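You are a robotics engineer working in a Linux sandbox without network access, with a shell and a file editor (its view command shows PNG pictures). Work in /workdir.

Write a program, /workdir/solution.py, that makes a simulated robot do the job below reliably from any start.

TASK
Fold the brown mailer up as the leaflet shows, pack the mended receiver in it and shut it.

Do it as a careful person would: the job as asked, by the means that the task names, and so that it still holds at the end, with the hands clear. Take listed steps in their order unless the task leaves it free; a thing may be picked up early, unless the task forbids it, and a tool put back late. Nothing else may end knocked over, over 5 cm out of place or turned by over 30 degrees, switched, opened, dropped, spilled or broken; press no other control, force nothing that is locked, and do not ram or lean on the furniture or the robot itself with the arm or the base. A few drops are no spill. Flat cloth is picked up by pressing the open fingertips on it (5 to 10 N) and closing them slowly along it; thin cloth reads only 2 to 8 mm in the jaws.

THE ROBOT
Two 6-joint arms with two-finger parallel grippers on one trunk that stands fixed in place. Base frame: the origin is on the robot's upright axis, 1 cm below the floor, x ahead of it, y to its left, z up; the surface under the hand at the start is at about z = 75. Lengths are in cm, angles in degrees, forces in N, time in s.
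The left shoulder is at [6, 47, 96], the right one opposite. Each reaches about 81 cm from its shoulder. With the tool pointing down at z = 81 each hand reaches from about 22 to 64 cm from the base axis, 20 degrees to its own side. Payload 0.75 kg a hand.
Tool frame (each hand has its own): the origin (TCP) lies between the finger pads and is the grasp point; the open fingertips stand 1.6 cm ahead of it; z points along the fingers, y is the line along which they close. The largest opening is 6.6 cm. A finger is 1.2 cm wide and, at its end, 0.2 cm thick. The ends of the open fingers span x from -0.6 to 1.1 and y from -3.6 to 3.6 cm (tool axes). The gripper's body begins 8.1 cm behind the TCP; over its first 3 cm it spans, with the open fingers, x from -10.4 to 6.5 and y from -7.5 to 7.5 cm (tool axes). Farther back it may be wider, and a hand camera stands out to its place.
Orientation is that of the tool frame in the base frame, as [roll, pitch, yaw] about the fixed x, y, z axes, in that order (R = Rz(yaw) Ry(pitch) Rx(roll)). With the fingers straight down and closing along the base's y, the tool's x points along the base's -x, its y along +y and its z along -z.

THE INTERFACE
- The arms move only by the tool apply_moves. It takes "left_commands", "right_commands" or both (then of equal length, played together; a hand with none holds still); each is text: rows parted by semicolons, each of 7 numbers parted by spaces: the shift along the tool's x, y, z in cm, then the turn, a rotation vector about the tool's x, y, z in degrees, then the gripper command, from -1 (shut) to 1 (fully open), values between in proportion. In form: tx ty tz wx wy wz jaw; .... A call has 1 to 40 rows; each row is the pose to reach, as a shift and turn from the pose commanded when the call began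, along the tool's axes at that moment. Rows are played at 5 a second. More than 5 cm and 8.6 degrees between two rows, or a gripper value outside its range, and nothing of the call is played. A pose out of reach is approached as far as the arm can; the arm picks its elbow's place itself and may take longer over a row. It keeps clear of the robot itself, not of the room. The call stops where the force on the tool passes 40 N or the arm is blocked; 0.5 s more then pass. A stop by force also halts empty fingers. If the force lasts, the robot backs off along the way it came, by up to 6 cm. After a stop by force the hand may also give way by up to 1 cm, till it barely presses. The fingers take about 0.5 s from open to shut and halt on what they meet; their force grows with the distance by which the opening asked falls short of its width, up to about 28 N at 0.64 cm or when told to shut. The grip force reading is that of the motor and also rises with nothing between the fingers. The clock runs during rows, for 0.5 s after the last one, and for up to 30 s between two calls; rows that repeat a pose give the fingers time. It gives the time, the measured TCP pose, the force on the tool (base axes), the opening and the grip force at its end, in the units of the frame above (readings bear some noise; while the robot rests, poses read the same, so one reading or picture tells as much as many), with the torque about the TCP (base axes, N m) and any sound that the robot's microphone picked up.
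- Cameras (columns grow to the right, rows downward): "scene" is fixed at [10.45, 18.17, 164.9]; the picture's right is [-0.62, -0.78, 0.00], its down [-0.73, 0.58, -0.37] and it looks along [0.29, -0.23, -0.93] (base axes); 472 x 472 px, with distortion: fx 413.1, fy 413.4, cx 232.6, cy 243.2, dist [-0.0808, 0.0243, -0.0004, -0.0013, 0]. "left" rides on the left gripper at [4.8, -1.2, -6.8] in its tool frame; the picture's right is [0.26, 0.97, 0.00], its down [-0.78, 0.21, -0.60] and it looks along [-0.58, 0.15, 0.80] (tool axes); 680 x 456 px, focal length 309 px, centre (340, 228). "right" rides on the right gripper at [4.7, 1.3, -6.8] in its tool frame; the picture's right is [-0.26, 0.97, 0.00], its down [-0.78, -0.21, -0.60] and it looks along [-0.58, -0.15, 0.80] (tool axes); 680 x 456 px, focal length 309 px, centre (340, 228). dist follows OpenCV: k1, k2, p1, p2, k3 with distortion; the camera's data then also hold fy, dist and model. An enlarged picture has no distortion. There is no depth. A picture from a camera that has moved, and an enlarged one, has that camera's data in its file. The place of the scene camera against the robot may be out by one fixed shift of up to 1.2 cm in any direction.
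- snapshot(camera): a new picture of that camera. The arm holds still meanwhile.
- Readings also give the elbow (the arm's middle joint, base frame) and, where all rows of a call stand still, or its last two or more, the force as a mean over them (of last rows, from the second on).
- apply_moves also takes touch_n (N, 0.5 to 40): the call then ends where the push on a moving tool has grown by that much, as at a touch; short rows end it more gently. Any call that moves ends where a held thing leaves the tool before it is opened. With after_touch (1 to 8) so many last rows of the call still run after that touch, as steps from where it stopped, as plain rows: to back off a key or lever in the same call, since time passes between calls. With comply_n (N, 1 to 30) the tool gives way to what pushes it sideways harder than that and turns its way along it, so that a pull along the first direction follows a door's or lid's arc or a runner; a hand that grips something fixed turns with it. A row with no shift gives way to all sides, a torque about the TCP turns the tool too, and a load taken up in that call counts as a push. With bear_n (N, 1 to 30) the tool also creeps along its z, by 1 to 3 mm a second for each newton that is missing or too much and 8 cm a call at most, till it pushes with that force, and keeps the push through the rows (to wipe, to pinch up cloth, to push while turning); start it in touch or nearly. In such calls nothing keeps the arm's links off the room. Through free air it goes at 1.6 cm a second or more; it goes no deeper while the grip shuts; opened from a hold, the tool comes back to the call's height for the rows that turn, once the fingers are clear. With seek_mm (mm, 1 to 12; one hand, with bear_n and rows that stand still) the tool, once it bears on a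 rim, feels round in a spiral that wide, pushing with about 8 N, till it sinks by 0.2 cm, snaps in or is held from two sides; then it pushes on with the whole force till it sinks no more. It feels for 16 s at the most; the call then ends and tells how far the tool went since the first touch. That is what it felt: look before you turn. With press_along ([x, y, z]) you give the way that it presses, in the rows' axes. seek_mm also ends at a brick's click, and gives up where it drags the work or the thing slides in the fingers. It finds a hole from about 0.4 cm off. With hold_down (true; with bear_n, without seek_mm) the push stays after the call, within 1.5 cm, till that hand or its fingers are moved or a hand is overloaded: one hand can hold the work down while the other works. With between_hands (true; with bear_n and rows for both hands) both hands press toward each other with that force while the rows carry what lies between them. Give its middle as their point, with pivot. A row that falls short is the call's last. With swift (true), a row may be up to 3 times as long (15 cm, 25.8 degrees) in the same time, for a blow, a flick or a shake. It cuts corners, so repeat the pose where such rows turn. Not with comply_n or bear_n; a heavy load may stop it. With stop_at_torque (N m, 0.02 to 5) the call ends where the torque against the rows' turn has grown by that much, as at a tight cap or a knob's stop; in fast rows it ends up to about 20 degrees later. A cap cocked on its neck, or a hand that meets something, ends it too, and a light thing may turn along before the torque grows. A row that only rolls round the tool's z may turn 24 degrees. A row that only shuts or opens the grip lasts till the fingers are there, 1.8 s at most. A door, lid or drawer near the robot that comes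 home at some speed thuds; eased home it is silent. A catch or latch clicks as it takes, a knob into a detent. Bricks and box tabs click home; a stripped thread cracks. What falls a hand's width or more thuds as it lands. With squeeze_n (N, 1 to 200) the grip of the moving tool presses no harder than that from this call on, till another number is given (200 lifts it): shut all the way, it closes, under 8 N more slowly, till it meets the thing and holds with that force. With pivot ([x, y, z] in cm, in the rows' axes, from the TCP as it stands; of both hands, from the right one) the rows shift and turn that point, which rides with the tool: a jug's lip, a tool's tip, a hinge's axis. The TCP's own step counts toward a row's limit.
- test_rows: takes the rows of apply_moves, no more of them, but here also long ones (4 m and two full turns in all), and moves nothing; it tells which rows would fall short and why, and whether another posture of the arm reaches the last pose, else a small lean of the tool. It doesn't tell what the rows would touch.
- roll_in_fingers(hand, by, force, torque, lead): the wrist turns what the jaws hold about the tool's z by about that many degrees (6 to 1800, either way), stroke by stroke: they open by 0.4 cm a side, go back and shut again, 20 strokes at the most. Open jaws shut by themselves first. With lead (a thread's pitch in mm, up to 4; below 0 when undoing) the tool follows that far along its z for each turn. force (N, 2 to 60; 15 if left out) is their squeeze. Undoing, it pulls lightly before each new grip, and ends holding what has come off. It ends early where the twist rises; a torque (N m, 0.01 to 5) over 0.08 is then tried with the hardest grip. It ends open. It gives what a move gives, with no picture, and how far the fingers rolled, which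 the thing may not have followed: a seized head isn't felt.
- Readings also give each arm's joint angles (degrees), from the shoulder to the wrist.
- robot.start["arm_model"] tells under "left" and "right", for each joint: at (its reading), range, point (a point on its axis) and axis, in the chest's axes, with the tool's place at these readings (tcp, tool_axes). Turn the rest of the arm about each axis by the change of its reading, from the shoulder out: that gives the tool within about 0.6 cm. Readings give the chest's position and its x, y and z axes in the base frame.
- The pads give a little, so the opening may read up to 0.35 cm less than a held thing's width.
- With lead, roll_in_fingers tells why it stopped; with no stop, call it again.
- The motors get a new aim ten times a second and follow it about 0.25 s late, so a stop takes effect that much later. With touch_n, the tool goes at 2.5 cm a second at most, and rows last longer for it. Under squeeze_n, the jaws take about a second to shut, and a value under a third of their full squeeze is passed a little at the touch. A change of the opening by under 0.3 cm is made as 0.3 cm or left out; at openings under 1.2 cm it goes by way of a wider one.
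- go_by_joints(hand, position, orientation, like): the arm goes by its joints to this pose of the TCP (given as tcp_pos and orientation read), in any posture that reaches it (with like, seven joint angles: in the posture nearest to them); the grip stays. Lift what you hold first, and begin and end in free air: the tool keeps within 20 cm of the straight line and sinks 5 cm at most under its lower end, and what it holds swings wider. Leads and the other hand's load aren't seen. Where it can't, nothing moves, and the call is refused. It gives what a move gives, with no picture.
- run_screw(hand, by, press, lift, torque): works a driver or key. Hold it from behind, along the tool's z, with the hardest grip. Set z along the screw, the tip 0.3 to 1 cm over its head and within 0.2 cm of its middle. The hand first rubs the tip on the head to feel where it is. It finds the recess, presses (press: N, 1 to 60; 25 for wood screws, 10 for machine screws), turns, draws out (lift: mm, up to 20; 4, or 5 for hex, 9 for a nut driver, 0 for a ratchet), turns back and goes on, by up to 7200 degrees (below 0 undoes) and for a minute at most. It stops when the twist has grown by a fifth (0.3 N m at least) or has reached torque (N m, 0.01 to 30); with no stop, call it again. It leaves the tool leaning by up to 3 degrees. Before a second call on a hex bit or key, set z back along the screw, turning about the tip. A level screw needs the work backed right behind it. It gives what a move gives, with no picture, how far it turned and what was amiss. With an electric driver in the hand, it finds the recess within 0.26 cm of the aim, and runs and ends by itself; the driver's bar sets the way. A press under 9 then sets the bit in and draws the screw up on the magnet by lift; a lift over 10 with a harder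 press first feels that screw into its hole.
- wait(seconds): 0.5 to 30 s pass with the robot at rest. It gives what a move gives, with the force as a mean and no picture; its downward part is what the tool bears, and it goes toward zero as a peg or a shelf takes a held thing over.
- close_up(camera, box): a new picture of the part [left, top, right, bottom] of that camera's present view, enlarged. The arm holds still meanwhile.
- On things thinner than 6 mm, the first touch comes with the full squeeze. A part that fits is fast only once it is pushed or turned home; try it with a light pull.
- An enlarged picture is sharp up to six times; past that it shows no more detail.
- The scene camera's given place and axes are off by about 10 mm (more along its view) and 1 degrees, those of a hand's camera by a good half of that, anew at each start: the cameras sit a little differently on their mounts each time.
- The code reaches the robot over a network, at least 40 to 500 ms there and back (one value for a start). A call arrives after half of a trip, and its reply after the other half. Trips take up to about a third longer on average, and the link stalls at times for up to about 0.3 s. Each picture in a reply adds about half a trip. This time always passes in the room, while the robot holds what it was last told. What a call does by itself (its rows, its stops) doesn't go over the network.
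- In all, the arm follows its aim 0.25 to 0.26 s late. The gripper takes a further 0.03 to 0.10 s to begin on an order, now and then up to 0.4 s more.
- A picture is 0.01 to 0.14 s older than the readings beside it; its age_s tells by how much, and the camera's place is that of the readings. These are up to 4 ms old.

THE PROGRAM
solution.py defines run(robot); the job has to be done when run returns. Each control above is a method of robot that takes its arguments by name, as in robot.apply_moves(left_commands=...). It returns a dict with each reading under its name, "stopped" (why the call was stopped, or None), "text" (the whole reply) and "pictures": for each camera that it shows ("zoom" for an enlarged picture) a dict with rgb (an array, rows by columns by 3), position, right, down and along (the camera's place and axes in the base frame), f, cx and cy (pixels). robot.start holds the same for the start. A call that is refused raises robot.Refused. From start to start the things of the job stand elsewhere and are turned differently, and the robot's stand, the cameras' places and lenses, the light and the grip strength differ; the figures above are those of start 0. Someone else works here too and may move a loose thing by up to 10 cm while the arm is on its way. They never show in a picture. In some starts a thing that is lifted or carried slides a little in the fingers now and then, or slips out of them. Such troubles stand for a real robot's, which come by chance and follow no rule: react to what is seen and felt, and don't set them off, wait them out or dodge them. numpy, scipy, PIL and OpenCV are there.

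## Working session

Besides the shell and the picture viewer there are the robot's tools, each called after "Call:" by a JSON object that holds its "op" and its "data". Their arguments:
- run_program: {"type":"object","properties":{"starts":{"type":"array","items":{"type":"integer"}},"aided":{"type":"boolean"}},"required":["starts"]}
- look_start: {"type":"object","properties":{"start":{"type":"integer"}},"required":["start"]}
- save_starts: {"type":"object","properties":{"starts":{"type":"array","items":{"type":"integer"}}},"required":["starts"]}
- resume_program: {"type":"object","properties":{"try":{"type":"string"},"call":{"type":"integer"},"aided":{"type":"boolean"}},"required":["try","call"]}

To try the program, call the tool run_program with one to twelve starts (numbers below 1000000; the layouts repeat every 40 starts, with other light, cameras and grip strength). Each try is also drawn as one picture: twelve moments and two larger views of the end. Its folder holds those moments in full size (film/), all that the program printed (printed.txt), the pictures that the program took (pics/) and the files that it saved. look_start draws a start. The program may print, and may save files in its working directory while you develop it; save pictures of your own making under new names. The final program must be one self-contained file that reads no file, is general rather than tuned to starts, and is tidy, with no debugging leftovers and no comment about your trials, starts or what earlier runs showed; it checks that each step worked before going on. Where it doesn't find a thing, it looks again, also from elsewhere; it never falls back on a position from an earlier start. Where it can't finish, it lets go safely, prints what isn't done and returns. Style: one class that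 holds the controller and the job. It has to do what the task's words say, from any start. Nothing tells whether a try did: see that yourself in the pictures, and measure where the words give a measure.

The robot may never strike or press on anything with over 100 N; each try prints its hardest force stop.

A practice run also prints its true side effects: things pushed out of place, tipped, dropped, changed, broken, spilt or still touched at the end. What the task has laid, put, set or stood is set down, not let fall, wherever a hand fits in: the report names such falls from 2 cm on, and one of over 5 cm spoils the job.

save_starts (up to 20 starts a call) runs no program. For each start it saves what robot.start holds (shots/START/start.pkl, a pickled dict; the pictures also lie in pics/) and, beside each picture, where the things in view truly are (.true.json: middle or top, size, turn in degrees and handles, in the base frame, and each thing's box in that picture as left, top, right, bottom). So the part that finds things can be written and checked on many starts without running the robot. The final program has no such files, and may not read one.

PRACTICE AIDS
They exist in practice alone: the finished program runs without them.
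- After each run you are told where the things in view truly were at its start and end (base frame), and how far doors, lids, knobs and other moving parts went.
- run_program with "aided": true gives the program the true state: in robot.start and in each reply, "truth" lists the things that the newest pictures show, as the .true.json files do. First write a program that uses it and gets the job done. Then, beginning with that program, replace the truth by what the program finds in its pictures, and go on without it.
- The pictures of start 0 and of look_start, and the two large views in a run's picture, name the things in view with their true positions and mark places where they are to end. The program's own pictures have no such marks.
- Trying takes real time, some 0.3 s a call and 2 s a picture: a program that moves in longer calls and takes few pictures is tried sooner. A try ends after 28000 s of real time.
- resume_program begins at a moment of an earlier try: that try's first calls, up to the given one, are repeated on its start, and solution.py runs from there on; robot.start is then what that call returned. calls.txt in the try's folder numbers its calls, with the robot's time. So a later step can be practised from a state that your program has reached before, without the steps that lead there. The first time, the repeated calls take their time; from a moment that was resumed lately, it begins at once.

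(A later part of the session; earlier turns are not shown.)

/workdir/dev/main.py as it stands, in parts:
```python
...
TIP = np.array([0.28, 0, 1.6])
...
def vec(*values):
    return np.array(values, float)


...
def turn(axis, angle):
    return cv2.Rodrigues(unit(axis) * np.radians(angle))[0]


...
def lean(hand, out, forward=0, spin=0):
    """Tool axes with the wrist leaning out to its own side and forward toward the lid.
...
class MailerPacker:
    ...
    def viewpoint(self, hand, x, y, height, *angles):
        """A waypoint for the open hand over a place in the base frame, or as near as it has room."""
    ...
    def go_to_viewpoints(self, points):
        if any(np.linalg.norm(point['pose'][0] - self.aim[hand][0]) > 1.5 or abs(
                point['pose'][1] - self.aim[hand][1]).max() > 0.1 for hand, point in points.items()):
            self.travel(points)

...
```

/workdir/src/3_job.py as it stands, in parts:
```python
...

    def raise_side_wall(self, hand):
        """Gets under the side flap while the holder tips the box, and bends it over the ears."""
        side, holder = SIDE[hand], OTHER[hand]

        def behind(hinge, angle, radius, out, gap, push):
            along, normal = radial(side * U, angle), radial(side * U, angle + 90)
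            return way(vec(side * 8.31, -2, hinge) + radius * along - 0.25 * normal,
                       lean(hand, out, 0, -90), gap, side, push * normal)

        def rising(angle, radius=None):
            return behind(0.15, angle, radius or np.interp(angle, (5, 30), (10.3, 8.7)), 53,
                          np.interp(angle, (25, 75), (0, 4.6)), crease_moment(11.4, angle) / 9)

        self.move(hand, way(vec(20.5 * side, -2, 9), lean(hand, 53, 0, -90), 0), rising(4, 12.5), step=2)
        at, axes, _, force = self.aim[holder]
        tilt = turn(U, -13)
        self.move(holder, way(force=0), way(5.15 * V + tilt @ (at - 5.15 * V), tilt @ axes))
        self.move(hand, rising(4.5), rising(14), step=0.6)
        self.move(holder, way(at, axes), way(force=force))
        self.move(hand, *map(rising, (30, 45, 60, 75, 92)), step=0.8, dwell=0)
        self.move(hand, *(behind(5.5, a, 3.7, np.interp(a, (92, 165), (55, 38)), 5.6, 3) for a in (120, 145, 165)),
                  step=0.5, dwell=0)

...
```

Call:
{"op": "run_program", "data": {"starts": [2,5,12,16,20,33], "aided": true}}

```text
start 2: the program ran to its end; ended at 505 s after 217 calls; force stops 0; side effects: post box front is still touched; picture: runs/100_start2/film.png
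truly, at the start (base frame, cm): brown mailer middle [37.4, 8.4, 74.5], turned -57.0 degrees; mended receiver middle [48.1, -15.7, 75.5], turned 80.0 degrees; brown mailer inside top [37.7, 8.6, 74.6], turned -57.0 degrees; brown mailer right front ear middle [36.5, -4.3, 74.5], turned to -0.0 degrees (shut 90.0, open 0.0); brown mailer right wall top middle [45.0, -3.3, 74.5], turned to -0.0 degrees (shut 90.0, open 0.0); brown mailer right outer wall middle [43.3, -0.8, 74.5], turned to -0.0 degrees (shut 90.0, open 0.0); brown mailer right inner wall middle [46.5, -5.7, 74.5], turned to -0.0 degrees (shut 90.0, open 0.0); brown mailer front wall middle [30.8, 4.2, 74.5], turned to 0.0 degrees (shut 90.0, open 0.0); brown mailer left back ear middle [38.2, 21.2, 74.5], turned to 0.0 degrees (shut 90.0, open 0.0); brown mailer left wall top middle [29.8, 20.2, 74.5], turned to -0.0 degrees (shut 90.0, open 0.0); brown mailer left outer wall middle [31.4, 17.7, 74.5], turned to -0.0 degrees (shut 90.0, open 0.0); brown mailer left inner wall middle [28.2, 22.6, 74.5], turned to -0.0 degrees (shut 90.0, open 0.0); brown mailer left lid wing middle [45.4, 24.5, 74.5], turned to 0.0 degrees (shut 90.0, open 0.0); brown mailer back wall middle [43.9, 12.7, 74.5], turned to -0.0 degrees (shut 90.0, open 0.0); brown mailer left front ear middle [25.4, 12.8, 74.5], turned to -0.0 degrees (shut 90.0, open 0.0); brown mailer right back ear middle [49.3, 4.0, 74.5], turned to 0.0 degrees (shut 90.0, open 0.0)
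truly, at the end (base frame, cm): brown mailer middle [36.1, 4.4, 74.5], turned -92.0 degrees; mended receiver middle [56.1, -28.4, 75.5], turned 85.0 degrees; brown mailer inside top [36.5, 4.3, 74.6], turned -92.0 degrees; brown mailer front wall middle [31.0, 4.6, 77.1], turned to 90.0 degrees (shut 90.0, open 0.0); brown mailer left front ear middle [30.6, 14.7, 77.0], turned to -19.8 degrees (shut 90.0, open 0.0); brown mailer right front ear middle [29.8, -5.5, 77.0], turned to -19.8 degrees (shut 90.0, open 0.0); brown mailer right outer wall middle [35.7, -6.6, 74.5], turned to 0.1 degrees (shut 90.0, open 0.0); brown mailer left wall top middle [36.7, 18.3, 74.5], turned to 0.4 degrees (shut 90.0, open 0.0); brown mailer left inner wall middle [36.8, 21.2, 74.5], turned to -0.0 degrees (shut 90.0, open 0.0); brown mailer left outer wall middle [36.5, 15.3, 74.5], turned to 0.0 degrees (shut 90.0, open 0.0); brown mailer back wall middle [41.7, 4.1, 77.1], turned to 79.9 degrees (shut 90.0, open 0.0); brown mailer right wall top middle [35.6, -9.6, 74.5], turned to -0.4 degrees (shut 90.0, open 0.0); brown mailer right back ear middle [41.8, -6.0, 76.9], turned to -13.1 degrees (shut 90.0, open 0.0); brown mailer lid middle [42.4, 4.1, 84.7], turned to 7.3 degrees (shut 90.0, open 0.0); brown mailer right lid wing middle [42.1, -5.0, 84.7], turned to 0.0 degrees (shut 90.0, open 0.0); brown mailer left back ear middle [39.8, 12.4, 77.3], turned to 84.7 degrees (shut 90.0, open 0.0)
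truly, parts that move: brown mailer right front ear turns from 90 (shut) to 0 (open) degrees: -0 at the start, -40.4 to -0 on the way, -19.8 at the end; brown mailer right wall top turns from 90 (shut) to 0 (open) degrees: -0 at the start, -0.5 to 1.5 on the way, -0.4 at the end; brown mailer right outer wall turns from 90 (shut) to 0 (open) degrees: -0 at the start, -0 to 1.8 on the way, 0.1 at the end; brown mailer right inner wall turns from 90 (shut) to 0 (open) degrees: -0 at the start, -0 to 1.6 on the way, 0.4 at the end; brown mailer front wall turns from 90 (shut) to 0 (open) degrees: 0 at the start, 0 to 149.7 on the way, 90 at the end; brown mailer left back ear turns from 90 (shut) to 0 (open) degrees: 0 at the start, -27.8 to 148.4 on the way, 84.7 at the end; brown mailer left wall top turns from 90 (shut) to 0 (open) degrees: -0 at the start, -0 to 0.4 on the way, 0.4 at the end; brown mailer left outer wall turns from 90 (shut) to 0 (open) degrees: -0 at the start, -0 to 0.3 on the way, 0 at the end
folding the left ears: a pose was out of reach
The hands could not be taken clear: a pose was out of reach
Not done: folding the left ears, folding the right ears, folding the right side wall, folding the left side wall, packing the receiver, creasing the tuck flap, folding the left wing, folding the right wing, shutting the lid

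start 5: the program ran to its end; ended at 471 s after 202 calls; force stops 0; side effects: post box front is still touched; picture: runs/100_start5/film.png
truly, at the start (base frame, cm): brown mailer middle [28.0, 12.3, 73.2], turned -106.0 degrees; mended receiver middle [29.2, -19.1, 74.2], turned -109.0 degrees; brown mailer inside top [28.4, 12.2, 73.3], turned -106.0 degrees; brown mailer left back ear middle [38.2, 20.1, 73.2], turned to 0.0 degrees (shut 90.0, open 0.0); brown mailer left lid wing middle [45.4, 16.9, 73.2], turned to 0.0 degrees (shut 90.0, open 0.0); brown mailer left inner wall middle [32.6, 28.6, 73.2], turned to -0.0 degrees (shut 90.0, open 0.0); brown mailer left wall top middle [31.8, 25.8, 73.2], turned to -0.0 degrees (shut 90.0, open 0.0); leaflet middle [67.2, 21.8, 86.3], turned -86.0 degrees; brown mailer left outer wall middle [31.0, 22.9, 73.2], turned to -0.0 degrees (shut 90.0, open 0.0); racing wheel middle [32.7, -29.3, 76.6], turned 6.0 degrees; brown mailer right back ear middle [32.6, 0.4, 73.2], turned to 0.0 degrees (shut 90.0, open 0.0); brown mailer right inner wall middle [23.4, -3.9, 73.2], turned to -0.0 degrees (shut 90.0, open 0.0); brown mailer right lid wing middle [40.4, -0.7, 73.2], turned to 0.0 degrees (shut 90.0, open 0.0); racing wheel middle [41.0, -28.4, 76.6], turned 6.0 degrees; brown mailer right wall top middle [24.2, -1.1, 73.2], turned to -0.0 degrees (shut 90.0, open 0.0); brown mailer right outer wall middle [25.0, 1.7, 73.2], turned to -0.0 degrees (shut 90.0, open 0.0)
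truly, at the end (base frame, cm): brown mailer middle [34.9, 11.9, 73.2], turned -90.0 degrees; mended receiver middle [56.0, -12.4, 74.2], turned -94.0 degrees; brown mailer inside top [35.3, 11.9, 73.3], turned -90.0 degrees; brown mailer front wall middle [30.0, 11.9, 75.8], turned to 96.8 degrees (shut 90.0, open 0.0); brown mailer left front ear middle [29.3, 22.0, 75.7], turned to -16.9 degrees (shut 90.0, open 0.0); brown mailer right front ear middle [29.4, 1.8, 75.7], turned to -16.9 degrees (shut 90.0, open 0.0); brown mailer right outer wall middle [34.9, 0.9, 73.2], turned to 0.6 degrees (shut 90.0, open 0.0); brown mailer left inner wall middle [34.8, 28.8, 73.2], turned to -0.0 degrees (shut 90.0, open 0.0); brown mailer left wall top middle [34.8, 25.9, 73.2], turned to 0.4 degrees (shut 90.0, open 0.0); brown mailer left outer wall middle [34.8, 22.9, 73.2], turned to 0.1 degrees (shut 90.0, open 0.0); brown mailer back wall middle [40.6, 12.0, 75.8], turned to 78.3 degrees (shut 90.0, open 0.0); brown mailer right wall top middle [35.0, -2.1, 73.2], turned to -0.4 degrees (shut 90.0, open 0.0); brown mailer right back ear middle [41.1, 1.8, 75.5], turned to -13.9 degrees (shut 90.0, open 0.0); brown mailer lid middle [41.4, 12.0, 83.3], turned to 7.5 degrees (shut 90.0, open 0.0); brown mailer right lid wing middle [41.5, 2.9, 83.4], turned to 0.1 degrees (shut 90.0, open 0.0); brown mailer left back ear middle [38.3, 20.1, 76.1], turned to 85.9 degrees (shut 90.0, open 0.0)
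truly, parts that move: brown mailer left back ear turns from 90 (shut) to 0 (open) degrees: 0 at the start, -29.4 to 150.1 on the way, 85.9 at the end; brown mailer left lid wing turns from 90 (shut) to 0 (open) degrees: 0 at the start, 0 to 15.4 on the way, 3 at the end; brown mailer left inner wall turns from 90 (shut) to 0 (open) degrees: -0 at the start, -0 to -0 on the way, -0 at the end; brown mailer left wall top turns from 90 (shut) to 0 (open) degrees: -0 at the start, -0 to 0.4 on the way, 0.4 at the end; brown mailer left outer wall turns from 90 (shut) to 0 (open) degrees: -0 at the start, -0 to 0.4 on the way, 0.1 at the end; brown mailer right back ear turns from 90 (shut) to 0 (open) degrees: 0 at the start, -29.4 to 0.2 on the way, -13.9 at the end; brown mailer right inner wall turns from 90 (shut) to 0 (open) degrees: -0 at the start, -0 to 1.2 on the way, 0.3 at the end; brown mailer right lid wing turns from 90 (shut) to 0 (open) degrees: 0 at the start, 0 to 0.1 on the way, 0.1 at the end
putting the receiver aside: the receiver lay where it could not be gripped
folding the left ears: a pose was out of reach
The hands could not be taken clear: a pose was out of reach
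Not done: folding the left ears, folding the right ears, folding the right side wall, folding the left side wall, packing the receiver, creasing the tuck flap, folding the left wing, folding the right wing, shutting the lid

start 12: the program ran to its end; ended at 987 s after 358 calls; force stops 0; side effects: none; picture: runs/100_start12/film.png
truly, at the start (base frame, cm): brown mailer middle [31.8, 9.4, 74.8], turned -74.0 degrees; mended receiver middle [48.7, -4.2, 75.9], turned -76.0 degrees; brown mailer inside top [32.1, 9.5, 75.0], turned -74.0 degrees; brown mailer right inner wall middle [36.3, -6.9, 74.8], turned to -0.0 degrees (shut 90.0, open 0.0); brown mailer right wall top middle [35.5, -4.1, 74.8], turned to -0.0 degrees (shut 90.0, open 0.0); brown mailer right outer wall middle [34.7, -1.2, 74.8], turned to -0.0 degrees (shut 90.0, open 0.0); brown mailer right front ear middle [27.1, -2.5, 74.8], turned to -0.0 degrees (shut 90.0, open 0.0); brown mailer left back ear middle [36.4, 21.3, 74.8], turned to 0.0 degrees (shut 90.0, open 0.0); brown mailer left lid wing middle [44.3, 22.3, 74.8], turned to 0.0 degrees (shut 90.0, open 0.0); brown mailer right back ear middle [41.9, 1.6, 74.8], turned to 0.0 degrees (shut 90.0, open 0.0); brown mailer left wall top middle [28.0, 22.8, 74.8], turned to -0.0 degrees (shut 90.0, open 0.0); brown mailer left outer wall middle [28.8, 20.0, 74.8], turned to -0.0 degrees (shut 90.0, open 0.0); brown mailer left inner wall middle [27.2, 25.6, 74.8], turned to -0.0 degrees (shut 90.0, open 0.0); brown mailer back wall middle [39.3, 11.5, 74.8], turned to -0.0 degrees (shut 90.0, open 0.0); racing wheel middle [33.0, -30.6, 78.3], turned 5.0 degrees; brown mailer lid middle [46.6, 13.5, 74.8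], turned to -0.0 degrees (shut 90.0, open 0.0)
truly, at the end (base frame, cm): brown mailer right wall top middle [36.7, -2.8, 80.1], turned to 94.3 degrees (shut 90.0, open 0.0); brown mailer left wall top middle [35.7, 13.2, 80.2], turned to 84.4 degrees (shut 90.0, open 0.0); brown mailer right outer wall middle [36.7, -3.2, 77.5], turned to 89.5 degrees (shut 90.0, open 0.0); brown mailer left outer wall middle [35.7, 13.5, 77.5], turned to 89.5 degrees (shut 90.0, open 0.0); brown mailer right lid wing middle [36.7, -2.0, 78.0], turned to 88.8 degrees (shut 90.0, open 0.0); brown mailer right inner wall middle [36.7, -2.5, 77.5], turned to 84.9 degrees (shut 90.0, open 0.0); brown mailer left lid wing middle [35.9, 12.4, 78.0], turned to 88.8 degrees (shut 90.0, open 0.0); brown mailer left inner wall middle [35.8, 12.8, 77.6], turned to 94.8 degrees (shut 90.0, open 0.0); brown mailer lid middle [36.3, 5.2, 79.9], turned to 91.5 degrees (shut 90.0, open 0.0); racing wheel middle [33.0, -30.6, 78.3], turned 5.0 degrees; racing wheel middle [41.3, -30.0, 78.3], turned 5.0 degrees; brown mailer front wall middle [31.1, 4.9, 77.5], turned to 89.3 degrees (shut 90.0, open 0.0); brown mailer tuck flap middle [31.4, 4.9, 77.4], turned to 88.0 degrees (shut 90.0, open 0.0); brown mailer back wall middle [41.3, 5.5, 77.5], turned to 91.2 degrees (shut 90.0, open 0.0); wheel board middle [37.3, -33.7, 75.3], turned -85.0 degrees; racing wheel middle [33.5, -37.4, 78.3], turned -175.0 degrees
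truly, parts that move: brown mailer right inner wall turns from 90 (shut) to 0 (open) degrees: -0 at the start, -0 to 109 on the way, 84.9 at the end; brown mailer right wall top turns from 90 (shut) to 0 (open) degrees: -0 at the start, -0.5 to 98.3 on the way, 94.3 at the end; brown mailer right outer wall turns from 90 (shut) to 0 (open) degrees: -0 at the start, -0 to 90.4 on the way, 89.5 at the end; brown mailer right front ear turns from 90 (shut) to 0 (open) degrees: -0 at the start, -28.8 to 153.5 on the way, 89.4 at the end; brown mailer left back ear turns from 90 (shut) to 0 (open) degrees: 0 at the start, -31.2 to 149.5 on the way, 89.4 at the end; brown mailer left lid wing turns from 90 (shut) to 0 (open) degrees: 0 at the start, -15.6 to 148.8 on the way, 88.8 at the end; brown mailer right back ear turns from 90 (shut) to 0 (open) degrees: 0 at the start, -31.2 to 151.7 on the way, 89.4 at the end; brown mailer left wall top turns from 90 (shut) to 0 (open) degrees: -0 at the start, -0 to 98.5 on the way, 84.4 at the end
The receiver is packed and the mailer is shut.

start 16: the program ran to its end; ended at 963 s after 350 calls; force stops 0; side effects: none; picture: runs/100_start16/film.png
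truly, at the start (base frame, cm): brown mailer middle [30.9, -7.1, 75.1], turned -116.0 degrees; mended receiver middle [35.5, -32.7, 76.2], turned 63.0 degrees; brown mailer inside top [31.2, -7.3, 75.3], turned -116.0 degrees; brown mailer left outer wall middle [35.7, 2.7, 75.1], turned to -0.0 degrees (shut 90.0, open 0.0); brown mailer left wall top middle [37.0, 5.4, 75.1], turned to -0.0 degrees (shut 90.0, open 0.0); brown mailer left back ear middle [42.2, -1.3, 75.1], turned to 0.0 degrees (shut 90.0, open 0.0); brown mailer left inner wall middle [38.3, 8.0, 75.1], turned to -0.0 degrees (shut 90.0, open 0.0); brown mailer left front ear middle [28.5, 5.4, 75.1], turned to -0.0 degrees (shut 90.0, open 0.0); brown mailer back wall middle [37.9, -10.6, 75.1], turned to -0.0 degrees (shut 90.0, open 0.0); brown mailer front wall middle [23.9, -3.7, 75.1], turned to 0.0 degrees (shut 90.0, open 0.0); brown mailer left lid wing middle [48.8, -5.8, 75.1], turned to 0.0 degrees (shut 90.0, open 0.0); brown mailer lid middle [44.7, -13.9, 75.1], turned to -0.0 degrees (shut 90.0, open 0.0); brown mailer right outer wall middle [26.0, -17.0, 75.1], turned to -0.0 degrees (shut 90.0, open 0.0); brown mailer right back ear middle [33.2, -19.7, 75.1], turned to 0.0 degrees (shut 90.0, open 0.0); racing wheel middle [39.9, -48.2, 78.6], turned -3.0 degrees; racing wheel middle [31.5, -47.8, 78.6], turned -3.0 degrees
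truly, at the end (base frame, cm): brown mailer right wall top middle [35.8, -4.1, 80.4], turned to 89.8 degrees (shut 90.0, open 0.0); brown mailer left wall top middle [34.8, 11.9, 80.4], turned to 87.4 degrees (shut 90.0, open 0.0); brown mailer right outer wall middle [35.8, -4.4, 77.8], turned to 89.5 degrees (shut 90.0, open 0.0); brown mailer left outer wall middle [34.8, 12.3, 77.8], turned to 89.5 degrees (shut 90.0, open 0.0); brown mailer right lid wing middle [35.8, -3.3, 78.3], turned to 88.8 degrees (shut 90.0, open 0.0); brown mailer left lid wing middle [34.9, 11.2, 78.3], turned to 88.8 degrees (shut 90.0, open 0.0); brown mailer right inner wall middle [35.8, -3.7, 77.9], turned to 89.4 degrees (shut 90.0, open 0.0); brown mailer left inner wall middle [34.8, 11.6, 77.9], turned to 91.8 degrees (shut 90.0, open 0.0); brown mailer lid middle [35.3, 3.9, 80.2], turned to 91.2 degrees (shut 90.0, open 0.0); brown mailer front wall middle [30.1, 3.6, 77.7], turned to 89.1 degrees (shut 90.0, open 0.0); brown mailer tuck flap middle [30.4, 3.6, 77.7], turned to 88.3 degrees (shut 90.0, open 0.0); brown mailer back wall middle [40.4, 4.3, 77.8], turned to 91.4 degrees (shut 90.0, open 0.0); racing wheel middle [31.5, -47.8, 78.6], turned -3.0 degrees; racing wheel middle [39.9, -48.2, 78.6], turned -3.0 degrees; wheel board middle [35.4, -51.4, 75.6], turned -93.0 degrees; leaflet middle [72.8, -1.5, 88.2], turned -93.0 degrees
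truly, parts that move: brown mailer left outer wall turns from 90 (shut) to 0 (open) degrees: -0 at the start, -0 to 90.4 on the way, 89.5 at the end; brown mailer left wall top turns from 90 (shut) to 0 (open) degrees: -0 at the start, -0 to 98.4 on the way, 87.4 at the end; brown mailer left back ear turns from 90 (shut) to 0 (open) degrees: 0 at the start, -30.2 to 149.9 on the way, 89.4 at the end; brown mailer left inner wall turns from 90 (shut) to 0 (open) degrees: -0 at the start, -0 to 110.1 on the way, 91.8 at the end; brown mailer left front ear turns from 90 (shut) to 0 (open) degrees: -0 at the start, -40.9 to 146.5 on the way, 89.4 at the end; brown mailer back wall turns from 90 (shut) to 0 (open) degrees: -0 at the start, -0 to 141.8 on the way, 91.4 at the end; brown mailer front wall turns from 90 (shut) to 0 (open) degrees: 0 at the start, 0 to 149.9 on the way, 89.1 at the end; brown mailer left lid wing turns from 90 (shut) to 0 (open) degrees: 0 at the start, -16.1 to 136.1 on the way, 88.8 at the end
The receiver is packed and the mailer is shut.

start 20: the program ran to its end; ended at 1003 s after 363 calls; force stops 1, the hardest at 46 N; side effects: none; picture: runs/100_start20/film.png
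truly, at the start (base frame, cm): brown mailer middle [40.0, 8.9, 73.7], turned -82.0 degrees; mended receiver middle [56.8, -17.7, 74.7], turned 123.0 degrees; brown mailer inside top [40.4, 8.9, 73.8], turned -82.0 degrees; brown mailer right front ear middle [33.8, -2.3, 73.7], turned to -0.0 degrees (shut 90.0, open 0.0); brown mailer right inner wall middle [42.2, -7.9, 73.7], turned to -0.0 degrees (shut 90.0, open 0.0); brown mailer right wall top middle [41.8, -5.0, 73.7], turned to -0.0 degrees (shut 90.0, open 0.0); brown mailer left outer wall middle [38.5, 19.8, 73.7], turned to -0.0 degrees (shut 90.0, open 0.0); brown mailer left wall top middle [38.1, 22.7, 73.7], turned to -0.0 degrees (shut 90.0, open 0.0); brown mailer right outer wall middle [41.5, -2.0, 73.7], turned to -0.0 degrees (shut 90.0, open 0.0); brown mailer left inner wall middle [37.7, 25.6, 73.7], turned to -0.0 degrees (shut 90.0, open 0.0); brown mailer left front ear middle [31.0, 18.0, 73.7], turned to -0.0 degrees (shut 90.0, open 0.0); brown mailer left back ear middle [46.2, 20.0, 73.7], turned to 0.0 degrees (shut 90.0, open 0.0); brown mailer front wall middle [32.3, 7.8, 73.7], turned to 0.0 degrees (shut 90.0, open 0.0); brown mailer back wall middle [47.7, 9.9, 73.7], turned to -0.0 degrees (shut 90.0, open 0.0); brown mailer right back ear middle [48.9, -0.2, 73.7], turned to 0.0 degrees (shut 90.0, open 0.0); racing wheel middle [34.3, -34.6, 77.1], turned -5.0 degrees
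truly, at the end (base frame, cm): brown mailer left wall top middle [38.4, 12.8, 79.0], turned to 90.0 degrees (shut 90.0, open 0.0); brown mailer right wall top middle [39.2, -3.2, 79.0], turned to 91.9 degrees (shut 90.0, open 0.0); brown mailer left outer wall middle [38.4, 13.2, 76.3], turned to 89.5 degrees (shut 90.0, open 0.0); brown mailer right outer wall middle [39.2, -3.5, 76.3], turned to 89.5 degrees (shut 90.0, open 0.0); brown mailer right lid wing middle [39.2, -2.4, 76.8], turned to 88.8 degrees (shut 90.0, open 0.0); brown mailer left lid wing middle [38.5, 12.0, 76.8], turned to 89.4 degrees (shut 90.0, open 0.0); brown mailer left inner wall middle [38.4, 12.5, 76.4], turned to 89.3 degrees (shut 90.0, open 0.0); brown mailer right inner wall middle [39.2, -2.8, 76.4], turned to 87.4 degrees (shut 90.0, open 0.0); brown mailer lid middle [38.8, 4.8, 78.7], turned to 91.4 degrees (shut 90.0, open 0.0); brown mailer front wall middle [33.6, 4.6, 76.3], turned to 89.2 degrees (shut 90.0, open 0.0); brown mailer tuck flap middle [33.9, 4.6, 76.2], turned to 88.1 degrees (shut 90.0, open 0.0); brown mailer back wall middle [43.9, 5.1, 76.3], turned to 91.3 degrees (shut 90.0, open 0.0); racing wheel middle [34.3, -34.6, 77.1], turned -5.0 degrees; racing wheel middle [42.7, -35.3, 77.1], turned -5.0 degrees; wheel board middle [38.1, -38.4, 74.1], turned -95.0 degrees; racing wheel middle [33.7, -41.4, 77.1], turned 175.0 degrees
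truly, parts that move: brown mailer right front ear turns from 90 (shut) to 0 (open) degrees: -0 at the start, -27.9 to 147.8 on the way, 89.4 at the end; brown mailer right inner wall turns from 90 (shut) to 0 (open) degrees: -0 at the start, -0 to 108.9 on the way, 87.4 at the end; brown mailer right wall top turns from 90 (shut) to 0 (open) degrees: -0 at the start, -0.5 to 98.1 on the way, 91.9 at the end; brown mailer left outer wall turns from 90 (shut) to 0 (open) degrees: -0 at the start, -0 to 90.4 on the way, 89.5 at the end; brown mailer left wall top turns from 90 (shut) to 0 (open) degrees: -0 at the start, -0 to 98.4 on the way, 90 at the end; brown mailer right outer wall turns from 90 (shut) to 0 (open) degrees: -0 at the start, -0 to 90.4 on the way, 89.5 at the end; brown mailer left inner wall turns from 90 (shut) to 0 (open) degrees: -0 at the start, -0 to 111.3 on the way, 89.3 at the end; brown mailer left front ear turns from 90 (shut) to 0 (open) degrees: -0 at the start, -27.9 to 146.1 on the way, 89.4 at the end
folding the front wall: a pose was out of reach
folding the front wall: stopped in row 6 (right hand): the force on the tool passed its limit at 46 N (the readings are from after the stop); the commanded pose is now the measured one
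folding the right wing: a pose was out of reach
The receiver is packed and the mailer is shut.

start 33: the program ran to its end; ended at 183 s after 104 calls; force stops 0; side effects: post box is still touched; post box front is still touched; picture: runs/100_start33/film.png
truly, at the start (base frame, cm): brown mailer middle [30.0, 5.4, 73.9], turned -77.0 degrees; mended receiver middle [51.8, -7.6, 75.0], turned -150.0 degrees; brown mailer inside top [30.4, 5.5, 74.1], turned -77.0 degrees; brown mailer right inner wall middle [33.8, -11.1, 73.9], turned to 0.0 degrees (shut 90.0, open 0.0); brown mailer right wall top middle [33.2, -8.2, 73.9], turned to -0.0 degrees (shut 90.0, open 0.0); brown mailer right outer wall middle [32.5, -5.3, 73.9], turned to -0.0 degrees (shut 90.0, open 0.0); brown mailer right front ear middle [24.9, -6.3, 73.9], turned to -0.0 degrees (shut 90.0, open 0.0); brown mailer left outer wall middle [27.5, 16.1, 73.9], turned to -0.0 degrees (shut 90.0, open 0.0); brown mailer right back ear middle [39.8, -2.8, 73.9], turned to 0.0 degrees (shut 90.0, open 0.0); brown mailer left back ear middle [35.1, 17.1, 73.9], turned to 0.0 degrees (shut 90.0, open 0.0); brown mailer left wall top middle [26.8, 19.0, 73.9], turned to -0.0 degrees (shut 90.0, open 0.0); brown mailer left inner wall middle [26.1, 21.8, 73.9], turned to -0.0 degrees (shut 90.0, open 0.0); brown mailer back wall middle [37.6, 7.2, 73.9], turned to -0.0 degrees (shut 90.0, open 0.0); brown mailer left front ear middle [20.2, 13.6, 73.9], turned to -0.0 degrees (shut 90.0, open 0.0); brown mailer left lid wing middle [43.0, 17.8, 73.9], turned to 0.0 degrees (shut 90.0, open 0.0); brown mailer front wall middle [22.4, 3.6, 73.9], turned to 0.0 degrees (shut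 90.0, open 0.0)
truly, at the end (base frame, cm): brown mailer middle [37.5, 7.1, 73.9], turned -88.0 degrees; mended receiver middle [55.6, -22.0, 75.0], turned 87.0 degrees; brown mailer inside top [37.9, 7.1, 74.1], turned -88.0 degrees; brown mailer front wall middle [29.7, 6.8, 73.9], turned to -0.0 degrees (shut 90.0, open 0.0); brown mailer back wall middle [45.3, 7.3, 73.9], turned to 0.0 degrees (shut 90.0, open 0.0); brown mailer left front ear middle [29.5, 17.1, 73.9], turned to 0.0 degrees (shut 90.0, open 0.0); brown mailer right back ear middle [45.4, -2.9, 73.9], turned to 0.0 degrees (shut 90.0, open 0.0); brown mailer left back ear middle [44.8, 17.5, 73.9], turned to 0.0 degrees (shut 90.0, open 0.0); brown mailer right outer wall middle [37.8, -3.9, 73.9], turned to 0.0 degrees (shut 90.0, open 0.0); brown mailer left outer wall middle [37.2, 18.1, 73.9], turned to 0.0 degrees (shut 90.0, open 0.0); brown mailer lid middle [52.9, 7.5, 73.9], turned to 0.0 degrees (shut 90.0, open 0.0); brown mailer right front ear middle [30.1, -3.4, 73.9], turned to 0.0 degrees (shut 90.0, open 0.0); brown mailer left wall top middle [37.1, 21.0, 73.9], turned to 0.5 degrees (shut 90.0, open 0.0); brown mailer right wall top middle [37.9, -6.9, 73.9], turned to 0.3 degrees (shut 90.0, open 0.0); brown mailer right lid wing middle [53.3, -1.6, 73.9], turned to 0.0 degrees (shut 90.0, open 0.0); brown mailer left lid wing middle [52.7, 16.6, 73.9], turned to 0.0 degrees (shut 90.0, open 0.0)
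truly, parts that move: brown mailer right inner wall turns from 90 (shut) to 0 (open) degrees: 0 at the start, 0 to 0 on the way, -0 at the end; brown mailer right wall top turns from 90 (shut) to 0 (open) degrees: -0 at the start, -0 to 0.3 on the way, 0.3 at the end; brown mailer right outer wall turns from 90 (shut) to 0 (open) degrees: -0 at the start, -0 to -0 on the way, 0 at the end; brown mailer right front ear turns from 90 (shut) to 0 (open) degrees: -0 at the start, -0 to -0 on the way, 0 at the end; brown mailer left outer wall turns from 90 (shut) to 0 (open) degrees: -0 at the start, -0.1 to -0 on the way, 0 at the end; brown mailer right back ear turns from 90 (shut) to 0 (open) degrees: 0 at the start, 0 to 0 on the way, 0 at the end; brown mailer left back ear turns from 90 (shut) to 0 (open) degrees: 0 at the start, 0 to 0 on the way, 0 at the end; brown mailer left wall top turns from 90 (shut) to 0 (open) degrees: -0 at the start, -0 to 0.5 on the way, 0.5 at the end
folding the front wall: a pose was out of reach
The hands could not be taken clear: a pose was out of reach
Not done: folding the front wall, folding the back wall, folding the left ears, folding the right ears, folding the right side wall, folding the left side wall, packing the receiver, creasing the tuck flap, folding the left wing, folding the right wing, shutting the lid
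```

```bash
cd /workdir && for s in 2 5 20 33; do echo "#$s"; grep -B2 -A1 '!!' runs/100_start$s/log.txt | grep -v 'click\|latch_side\|^--' | sed "s/hand out of reach, approached as far as the arm can//; s/  */ /g" | cut -c1-170; done
```

```text
#2
 . 207 fold_ear l[-0. -0. 0.]g0.0 BW=80 lbe=148
 . 209 fold_ear l[ 0. -0.1 0.1]g0.0 lbe=85
 !! 210 ["left : row 10 (row 10: the arm would meet the robot's body;"]
 TROUBLE 212 RuntimeError: a pose was out of reach ['fold_ears', 'fold_ear', 'move']
 !! 215 ["left : row 4 (row 4: the arm would meet the robot's body; s"]
END n217 clock505 real437 FW=90 BW=80 LID=7 lfe=-20 lbe=85 lw=3 rfe=-20 rbe=-13
#5
 . 192 fold_ear l[0. 0. 0.1]g0.0 BW=78 lbe=150
 . 194 fold_ear l[-0. -0.1 0. ]g0.0 lbe=86
 !! 195 ["left : row 10 (row 10: the arm would meet the robot's body;"]
 TROUBLE 197 RuntimeError: a pose was out of reach ['fold_ears', 'fold_ear', 'move']
 !! 200 ["left : row 4 (row 4: the arm would meet the robot's body; s"]
END n202 clock471 real395 FW=97 BW=78 LID=8 lfe=-17 lbe=86 lw=3 rfe=-17 rbe=-14
#20
 look 90 at[ 38.8 7.2 73.2 -89.4] err[-0.1 -0.2 -0.3 -0.4] 0s
 . 91 crack_front_wall l[0.1 0.2 0.1]g6.6
 !! 92 ['right : row 9 (row 9: the arm would meet the other arm; sho']
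 TROUBLE 94 RuntimeError: a pose was out of reach ['fold_front_wall', 'crack_front_wall', 'move']
 look 104 at[ 34.5 5.8 73.2 -84.6] err[-0.1 -0.1 -0.3 0.4] FW=10/10 1s
 . 105 hold_down r[-1.9 -4.3 -0.4]g2.4
 !! 106 stopped in row 6 (right hand): the force on the tool passed its limit at 46 N (the reading []
 TROUBLE 108 RuntimeError: stopped in row 6 (right hand): the force on the tool passed its limit at 46 N (the readings are from after the stop); the commanded pose ['fold
 look 320 at[ 37.4 3.4 73.2 -97.6] err[ 0.4 -0.1 -0.3 -4.6] LID=10/9 rw=0/22 0s
 . 321 fold_wing r[-0. -0.1 0. ]g0.0
 !! 322 ['right : row 24 (row 24: joint 4 at its end (1 is at the sho']
 TROUBLE 324 RuntimeError: a pose was out of reach ['fold_wing', 'move']
#33
 look 95 at[ 38.4 7. 73.7 -89.2] err[ 0.7 -0.2 -0.1 -0.2] 0s
 . 96 crack_front_wall l[ 0. 0. -0.1]g6.6
 !! 97 ['left : row 8 (row 8: the arm would meet the other arm; shor']
 TROUBLE 99 RuntimeError: a pose was out of reach ['fold_front_wall', 'crack_front_wall', 'move']
 !! 102 ['left : row 1 (row 1: the arm would meet the other arm; shor']
END n104 clock183 real128
```

```bash
cd /workdir && for s in 2 5 12 16 20; do V=2 ./lg 100/$s 3 3 | grep 'crack_front.*FW\|bend_front.*FW\|look.*FW' | sed 's/.*wall l//; s/look.*FW=/ L/; s/lfe.*//; s/g[0-9.]*//; s/ [0-9]s//' | xargs; done;  for s in 12 16 20; do V=1 ./lg 100/$s 7 8 | grep 'latch\|click\|roll_s\|look.*O=' | sed 's/_side_wall//;s/ at\[[^]]*\]//'; done
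```

```text
L-3/0 [0 -.3 -.3] FW=35 [.1 -.1 .2] FW=14 L12/14 [-.1 0 -0] FW=45 [0 -.7 .1] FW=146 [0 0 .1] FW=88 L89/88
L1/0 [0 0 -.3] FW=36 [0 -.1 0] FW=14 L14/14 [.1 .1 .1] FW=48 [0 -.4 .2] FW=146 [0 0 .1] FW=88 L88/88
L-1/0 [0 .1 -.2] FW=35 [0 .1 0] FW=13 L12/13 [0 .1 -0] FW=44 [0 -.5 .2] FW=145 [0 0 0] FW=87 L87/87
L-3/0 [-.1 -.3 -.4] FW=33 [0 .1 .1] FW=13 L10/13 [-.1 .3 .1] FW=47 [0 -.6 .1] FW=146 [-.1 -.1 0] FW=88 L90/88
L-5/0 L10/10 L10/9 [.1 -.4 -0] FW=40 [0 -.9 -.1] FW=143 [0 0 .1] FW=87 L86/87
 look 212 err[.4 .1 -.1 -0] BW=81/79 LID=6/8 rI=3/? rO=-4/1 rT=8/? 0s
  222 roll r[-.2 0 .3]g2.5 rT=98 rI=49
  223 latch r[-.1 -.1 .2]g2.2 rI=61
  224 latch r[-.5 -.5 .3]g1.9 rI=64
  226 latch r[-.2 -.5 -0]g1.4 rT=75 rI=96
  227 latch r[0 -.2 -.2]g2.3 rT=81 rI=81
  228 latch r[.1 -.3 -.3]g1.1 rT=70 rI=109
 !! 229 ['heard: click']
  229 latch r[.1 -.3 -.3]g0.9 rT=81 rI=100
  230 latch r[.1 0 .1]g2.4 LID=5
  232 latch r[.3 .1 -.1]g0.5 rT=95 rI=84
 look 239 err[.3 .1 -.1 -.2] BW=90/? LID=4/? rI=91/84 rO=90/90 rT=96/95 1s
 look 239 err[.3 .1 -.1 -.2] BW=90/? lI=-3/0 lO=4/1 lT=-4/0 LID=3/? rI=90/84 rO=90/90 rT=96/95 1s
  252 roll l[.4 0 .5]g2.6 lT=98 lI=51
  253 latch l[.5 .1 .4]g2.3 lI=61
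  255 latch l[.5 -.2 .1]g2.3 lT=95 lI=66
  256 latch l[.5 -.4 .1]g1.1 lT=70 lI=107
 !! 257 ['heard: click']
  257 latch l[.4 -.3 .2]g0.9 lT=81 lI=99
  260 latch l[-.2 -.1 .1]g0.4 lT=84 lI=95
  261 latch l[0 0 -0]g0.3 BW=89
 look 267 err[.2 .1 -.1 -.4] BW=92/? lI=93/95 lO=89/90 lT=90/84 LID=2/? rI=93/85 rO=90/90 rT=94/94 2s
 look 202 err[-.3 .1 -.3 .2] BW=82/80 LID=5/8 rI=4/? rO=-5/1 rT=8/? 1s
  214 roll r[-.3 0 .3]g2.7 rT=98 rI=47
  215 latch r[-.1 .1 .2]g2.3 rI=61
  216 latch r[-.3 -.4 .2]g1.7 rT=87 rI=77
  217 latch r[0 -.2 -.1]g2.3 rT=90 rI=72
  218 latch r[.1 -.4 -.3]g1.0 rT=70 rI=109
 !! 219 ['heard: click']
  219 latch r[0 -.3 -.1]g0.9 rT=80 rI=100
  220 latch r[.1 0 0]g2.4 LID=5
  222 latch r[.2 .1 .1]g0.4 rT=90 rI=89
 look 229 err[-.5 0 -.3 0] BW=93/? LID=-1/? rI=96/89 rO=90/89 rT=92/90 1s
 look 229 err[-.5 0 -.3 0] BW=91/? lI=6/0 lO=0/1 lT=-4/0 LID=2/? rI=96/89 rO=90/89 rT=92/90 2s
  242 roll l[.2 -.1 .2]g2.5 lT=98 lI=53
  243 latch l[.1 .3 .3]g2.3 lI=61
  244 latch l[.3 -.1 .3]g1.4 lT=75 lI=96
  245 latch l[0 .1 0]g2.3 lT=81 lI=82
  246 latch l[-.1 -.2 -.2]g1.0 lT=69 lI=110
 !! 247 ['heard: click']
  247 latch l[0 -.2 .2]g0.9 lT=80 lI=101
  250 latch l[-.1 0 .2]g0.2 lT=87 lI=92
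  251 latch l[-.1 0 -0]g0.3 BW=89
 look 257 err[-.6 .1 -.3 .6] BW=93/? lI=96/92 lO=90/90 lT=90/88 LID=-0/? rI=98/89 rO=90/90 rT=90/90 2s
 look 212 err[-.2 0 -.3 0] BW=82/79 LID=5/8 rI=18/? rO=-10/1 rT=1/? 1s
  222 roll r[-.3 0 .3]g2.6 rT=98 rI=52
  223 latch r[-.3 -.1 .2]g2.4 rI=62
  224 latch r[-.3 -.3 .1]g1.1 rT=70 rI=109
 !! 225 ['heard: click']
  225 latch r[-.3 -.3 .4]g0.9 rT=82 rI=99
  226 latch r[0 -.1 .1]g2.4 LID=5
  228 latch r[.1 -.1 .1]g0.4 rT=91 rI=88
 look 235 err[-.2 0 -.3 -.2] BW=90/? LID=4/? rI=94/87 rO=90/90 rT=94/92 1s
 look 235 err[-.2 0 -.3 -.2] BW=90/? lI=20/0 lO=-3/1 lT=-10/0 LID=4/? rI=96/87 rO=90/90 rT=92/92 2s
  248 roll l[.1 -.2 0]g2.6 lT=98 lI=53
  249 latch l[.2 0 .2]g2.2 lI=61
  250 latch l[.4 -.4 .1]g1.4 lT=75 lI=97
  251 latch l[.1 -.2 -.1]g2.3 lT=80 lI=83
  252 latch l[.1 -.3 -.2]g1.1 lT=67 lI=111
 !! 253 ['heard: click']
  253 latch l[.2 -.3 .1]g0.9 lT=80 lI=100
  254 latch l[.1 -.1 .1]g2.4 BW=89
  256 latch l[-.2 0 -0]g0.5 lT=90 lI=90
 look 263 err[-.1 -.1 -.3 .4] BW=91/? lI=97/89 lO=90/90 lT=90/90 LID=4/? rI=96/87 rO=90/90 rT=90/92 2s
```

```bash
cd /workdir && V=1 ./lg 100/20 9 | cut -c1-120; cat dev/box.py | head -50; cat > dev/x_probe.py <<'E'
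class Exp(Dev):
    def rows(s,hand,poses):
        start,frame=s.command[hand]
        return ';'.join(' '.join(f'{n:.4f}' for n in (*(p-R@TIP-start)@frame,*Rotation.from_matrix(frame.T@R).as_rotvec(degrees=True),g)) for p,R,g in poses)
    def survey(s):
        s.go_to_viewpoints({'right':s.viewpoint('right',34,-40,27,0,0,0)})
        out=[]; rng=np.random.default_rng(0)
        for spin in (-90,0):
          s.go_to_viewpoints({'left':s.viewpoint('left',40,15,15,20,0,spin)})
          for i in range(45 if spin else 20):
            o,f,y,z=rng.uniform(0,60),rng.uniform(-30,0),rng.uniform(0,32),rng.uniform(76,88)
            R=turn(Z,-90)@lean('left',o,f,spin); xs=np.arange(38,18,-.5)
            r=s.robot.test_rows(left_commands=s.rows('left',[(vec(x,y,z),R,-1) for x in xs]))
            out.append((o,f,spin,y,z,R,xs,r['text']))
        pickle.dump(out,open('probe.pkl','wb')); return True
E
./build dev "until=1,cls=Exp" dev/x_probe.py
```

```text
#### runs/100_start20
== 9 packing the receiver n263 clock691 real665
 look 263 at[37.7 4 73.2 -89.6] err[-.1 -.1 -.3 .4] 1s
 recv 265 None true[56.1, -21.6, 74.7] 
 recv 268 [55.9 -21.7 84] err[-.2 -.1 0] 
 recv 270 [55.8 -21.7 85] err[-.3 -.1 1] 
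 recv 272 [55.8 -21.6 84] err[-.3 0 0] 
 look 283 at[37.7 4 73.2 -89.6] err[-.1 -.1 -.3 .4] 1s
 recv 285 [37.6 4.3 91] err[-.2 .2 0] 
== 10 creasing the tuck flap n286 clock750 real702
 look 288 at[37.7 4 73.2 -89.6] err[-.1 -.1 -.3 .4] FW=90/? 1s
 look 292 at[37.7 3.9 73.2 -89.2] err[0 -.1 -.3 .8] LID=4/5 tk=-2/? 0s
  296 crease_tuck l[.1 -.4 .1]g0.2 tk=106 lw=-18
  297 crease_tuck l[.1 -.1 .1]g2.0 lw=-6
 look 299 at[37.6 3.9 73.2 -90.6] err[-.1 0 -.3 -.6] LID=4/6 tk=56/? 0s
== 11 folding the left wing n299 clock794 real763
 look 299 at[37.6 3.8 73.2 -89.8] err[-.1 -.1 -.3 .2] lw=-6/? LID=4/6 0s
  301 fold_wing l[-.4 .7 .2]g0.0 LID=2 tk=57 lw=153
  303 fold_wing l[-.1 -.2 .1]g0.0 LID=5
 look 305 at[37.4 3.7 73.2 -89.8] err[-.2 -.1 -.3 .2] lw=88/? LID=3/5 0s
== 12 folding the right wing n305 clock823 real811
  306 release r[.1 .1 .1]g3.6 lw=89
 look 310 at[37.4 3.7 73.2 -90] err[-.2 -.1 -.3 0] FW=90/? 1s
 look 314 at[37.4 3.7 73.2 -89.6] err[-.3 0 -.3 .4] tilt1 LID=4/6 rw=2/? 0s
  316 fold_wing r[1.6 1.9 .1]g0.0 LID=20 rw=42
  318 fold_wing r[-.1 -.1 .2]g0.0 LID=9 rw=22
 look 320 at[37.4 3.4 73.2 -97.6] err[.4 -.1 -.3 -4.6] LID=10/9 rw=0/22 0s
 !! 322 ['right hand out of reach, approached as far as the arm can: row 24 (row 24: joint 4 at its end (1 is at the sho
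 TROUBLE 324 RuntimeError: a pose was out of reach ['fold_wing', 'move']
  327 let_go l[0 -.1 .1]g2.2 LID=6 rw=63
 look 334 at[38.8 4.7 73.2 -86.8] err[.6 0 -.3 -.8] FW=82/? 1s
 look 338 at[38.6 4.6 73.2 -87] err[-.2 -.1 -.3 1] LID=5/6 rw=64/? 0s
  340 fold_wing r[0 0 .3]g0.0 LID=1 rw=140
  342 fold_wing r[0 0 .1]g0.0 LID=4
 look 344 at[38.5 4.7 73.2 -86.8] err[-.2 -.1 -.3 .2] LID=1/4 rw=80/? 0s
== 13 shutting the lid n344 clock948 real973
  345 release l[-.1 -.1 -.1]g3.6 rw=82
 look 349 at[38.6 4.6 73.2 -87.4] err[-.2 -.1 -.3 -.4] LID=2/? tk=57/57 1s
  352 lower_lid l[.1 -.2 -.3]g3.6 LID=69 tk=119 rw=88
  353 lower_lid l[-.3 .1 -.3]g5.6 LID=91 tk=88
 look 357 at[38.6 4.8 73.2 -86.6] err[-.2 0 -.3 .4] LID=92/91 tk=78/? 1s
 look 363 at[38.6 4.7 73.2 -86.6] err[-.2 -.1 -.3 .4] LID=92/91 tk=85/? 1s
END n363 clock1003 real1016 FW=89 BW=91 LID=91 tk=88 lfe=89 lbe=89 lw=89 lO=90 lT=90 lI=89 rfe=89 rbe=89 rw=89 rO=90 rT=
import numpy as np
from lib import rv,rz
from scipy.spatial import ConvexHull
def sym(h): return h+[(-u,v) for u,v in h[::-1] if u!=0]
def mir(h): return h+[(u,-v) for u,v in h[::-1]]
EAR=[(7.99,5.45),(12.25,5.45),(12.68,5.9),(12.68,8.65),(10.2,10.1),(7.99,10.25)]
WING=[(7.21,10.65),(7.9,10.8),(8.6,11.15),(9.25,11.65),(10.15,12.65),(11.0,13.95),(11.57,15.0),(11.57,18.25),(7.21,19.85)]
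PAN={'base':(None,None,None,sym([(8.32,-5.15),(8.32,5.15)])),
 'FW':('base',(0,-5.15),(-1,0),sym([(0,-9.35),(.55,-9.5),(.95,-9.9),(1.12,-10.45),(8,-10.45),(8,-5.15)])),
 'BW':('base',(0,5.15),(1,0),sym([(8,5.15),(8,10.46)])),
 'LID':('BW',(0,10.46),(1,0),sym([(7.25,10.46),(7.25,20.4)])),
 'tk':('LID',(0,20.4),(1,0),sym([(6.75,20.4),(6.75,22.95),(6.58,23.8),(6.1,24.5),(5.39,24.98),(4.5,25.15)]))}
for s,l,L in ((1,'r','R'),(-1,'l','L')):
    m=lambda P:[(s*u,v) for u,v in P][::s]
    PAN[l+'fe']=('FW',(7.99*s,0),(0,-s),m([(u,-v) for u,v in EAR[::-1]])); PAN[l+'be']=('BW',(7.99*s,0),(0,-s),m(EAR)); PAN[l+'w']=('LID',(7.21*s,0),(0,-s),m(WING))
    PAN[L+'O']=('base',(8.32*s,0),(0,-s),m(mir([(8.32,-5.15),(8.85,-5.32),(13.63,-5.32)])))
    PAN[L+'T']=(L+'O',(13.63*s,0),(0,-s),m(mir([(13.63,-4.9),(14.31,-4.87)])))
    PAN[L+'I']=(L+'T',(14.31*s,0),(0,-s),m(mir([(14.31,-4.87),(19.33,-4.57),(19.33,-1.15),(19.63,-.8)])))
def frames(ang):
    F={'base':(np.eye(3),np.zeros(3))}
    for n,(par,pv,ax,_) in PAN.items():
        if par:
            R=rv([*ax,0],ang.get(n,0)); c=np.array([*pv,.15]); A,t=F[par]; F[n]=(A@R,t+A@(c-R@c))
    return F
def polys(ang,z=.15):
    return {n:np.column_stack([PAN[n][3],np.full(len(PAN[n][3]),z)])@R.T+t for n,(R,t) in frames(ang).items()}
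def bx(x,y,z): return np.array([(a,b,c) for a in x for b in y for c in z],float)
def hand_parts(h,gap):
    """convex parts in tool axes, origin at the fingertips"""
    f=np.vstack([bx((-.2,.78),(0,.21),(1.6,)),bx((-2.0,1.85),(.46,2.3),(-3.6,)),bx((-2.65,2.7),(.6,2.6),(-5,)),bx((-2,2),(.65,2.6),(-7.6,))])+[0,gap/2,0]
    cy=-1.4 if h=='left' else 1.4
    P=[f,f*[1,-1,1],bx((-3.2,2),(-7.5,7.5),(-8.1,-10.8)),bx((4.2,6.5),(cy-1.1,cy+1.1),(-7,-9.4)),bx((-11,-5.5),(-2.4,2.4),(-10.5,-15)),bx((-3,3),(-3,3),(-10.8,-22))]
    return [p-[.28,0,1.6] for p in P]
import functools
@functools.lru_cache(None)
def hulls(h,gap):
    out=[]
    for P in hand_parts(h,gap):
        C=ConvexHull(P); E={tuple(sorted((t[i],t[i-1]))) for t in C.simplices for i in range(3)}
        out.append((np.vstack([np.linspace(P[a],P[b],int(np.linalg.norm(P[a]-P[b])/.7)+2) for a,b in E]),np.unique(C.equations.round(4),axis=0)))
    return out
NAMES=['f+','f-','rail','cam','dummy','body']
def inside(Q,h,p,R,gap):
    q=(Q-p)@R; return min(((q@e[:,:3].T+e[:,3]).max(1).min(),NAMES[i]) for i,(_,e) in enumerate(hulls(h,round(gap*2)/2)))
def clearance(hands,O=None,M=None):
    out=[]
    for h,o in (('left','right'),('right','left')):
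        p,R,gap=hands[h]
        for i,(P,_) in enumerate(hulls(h,round(gap*2)/2)):
            Q=P@R.T+p; d,n=inside(Q,o,*hands[o]); out.append((d,f'{h} {NAMES[i]}/{n}'))
```

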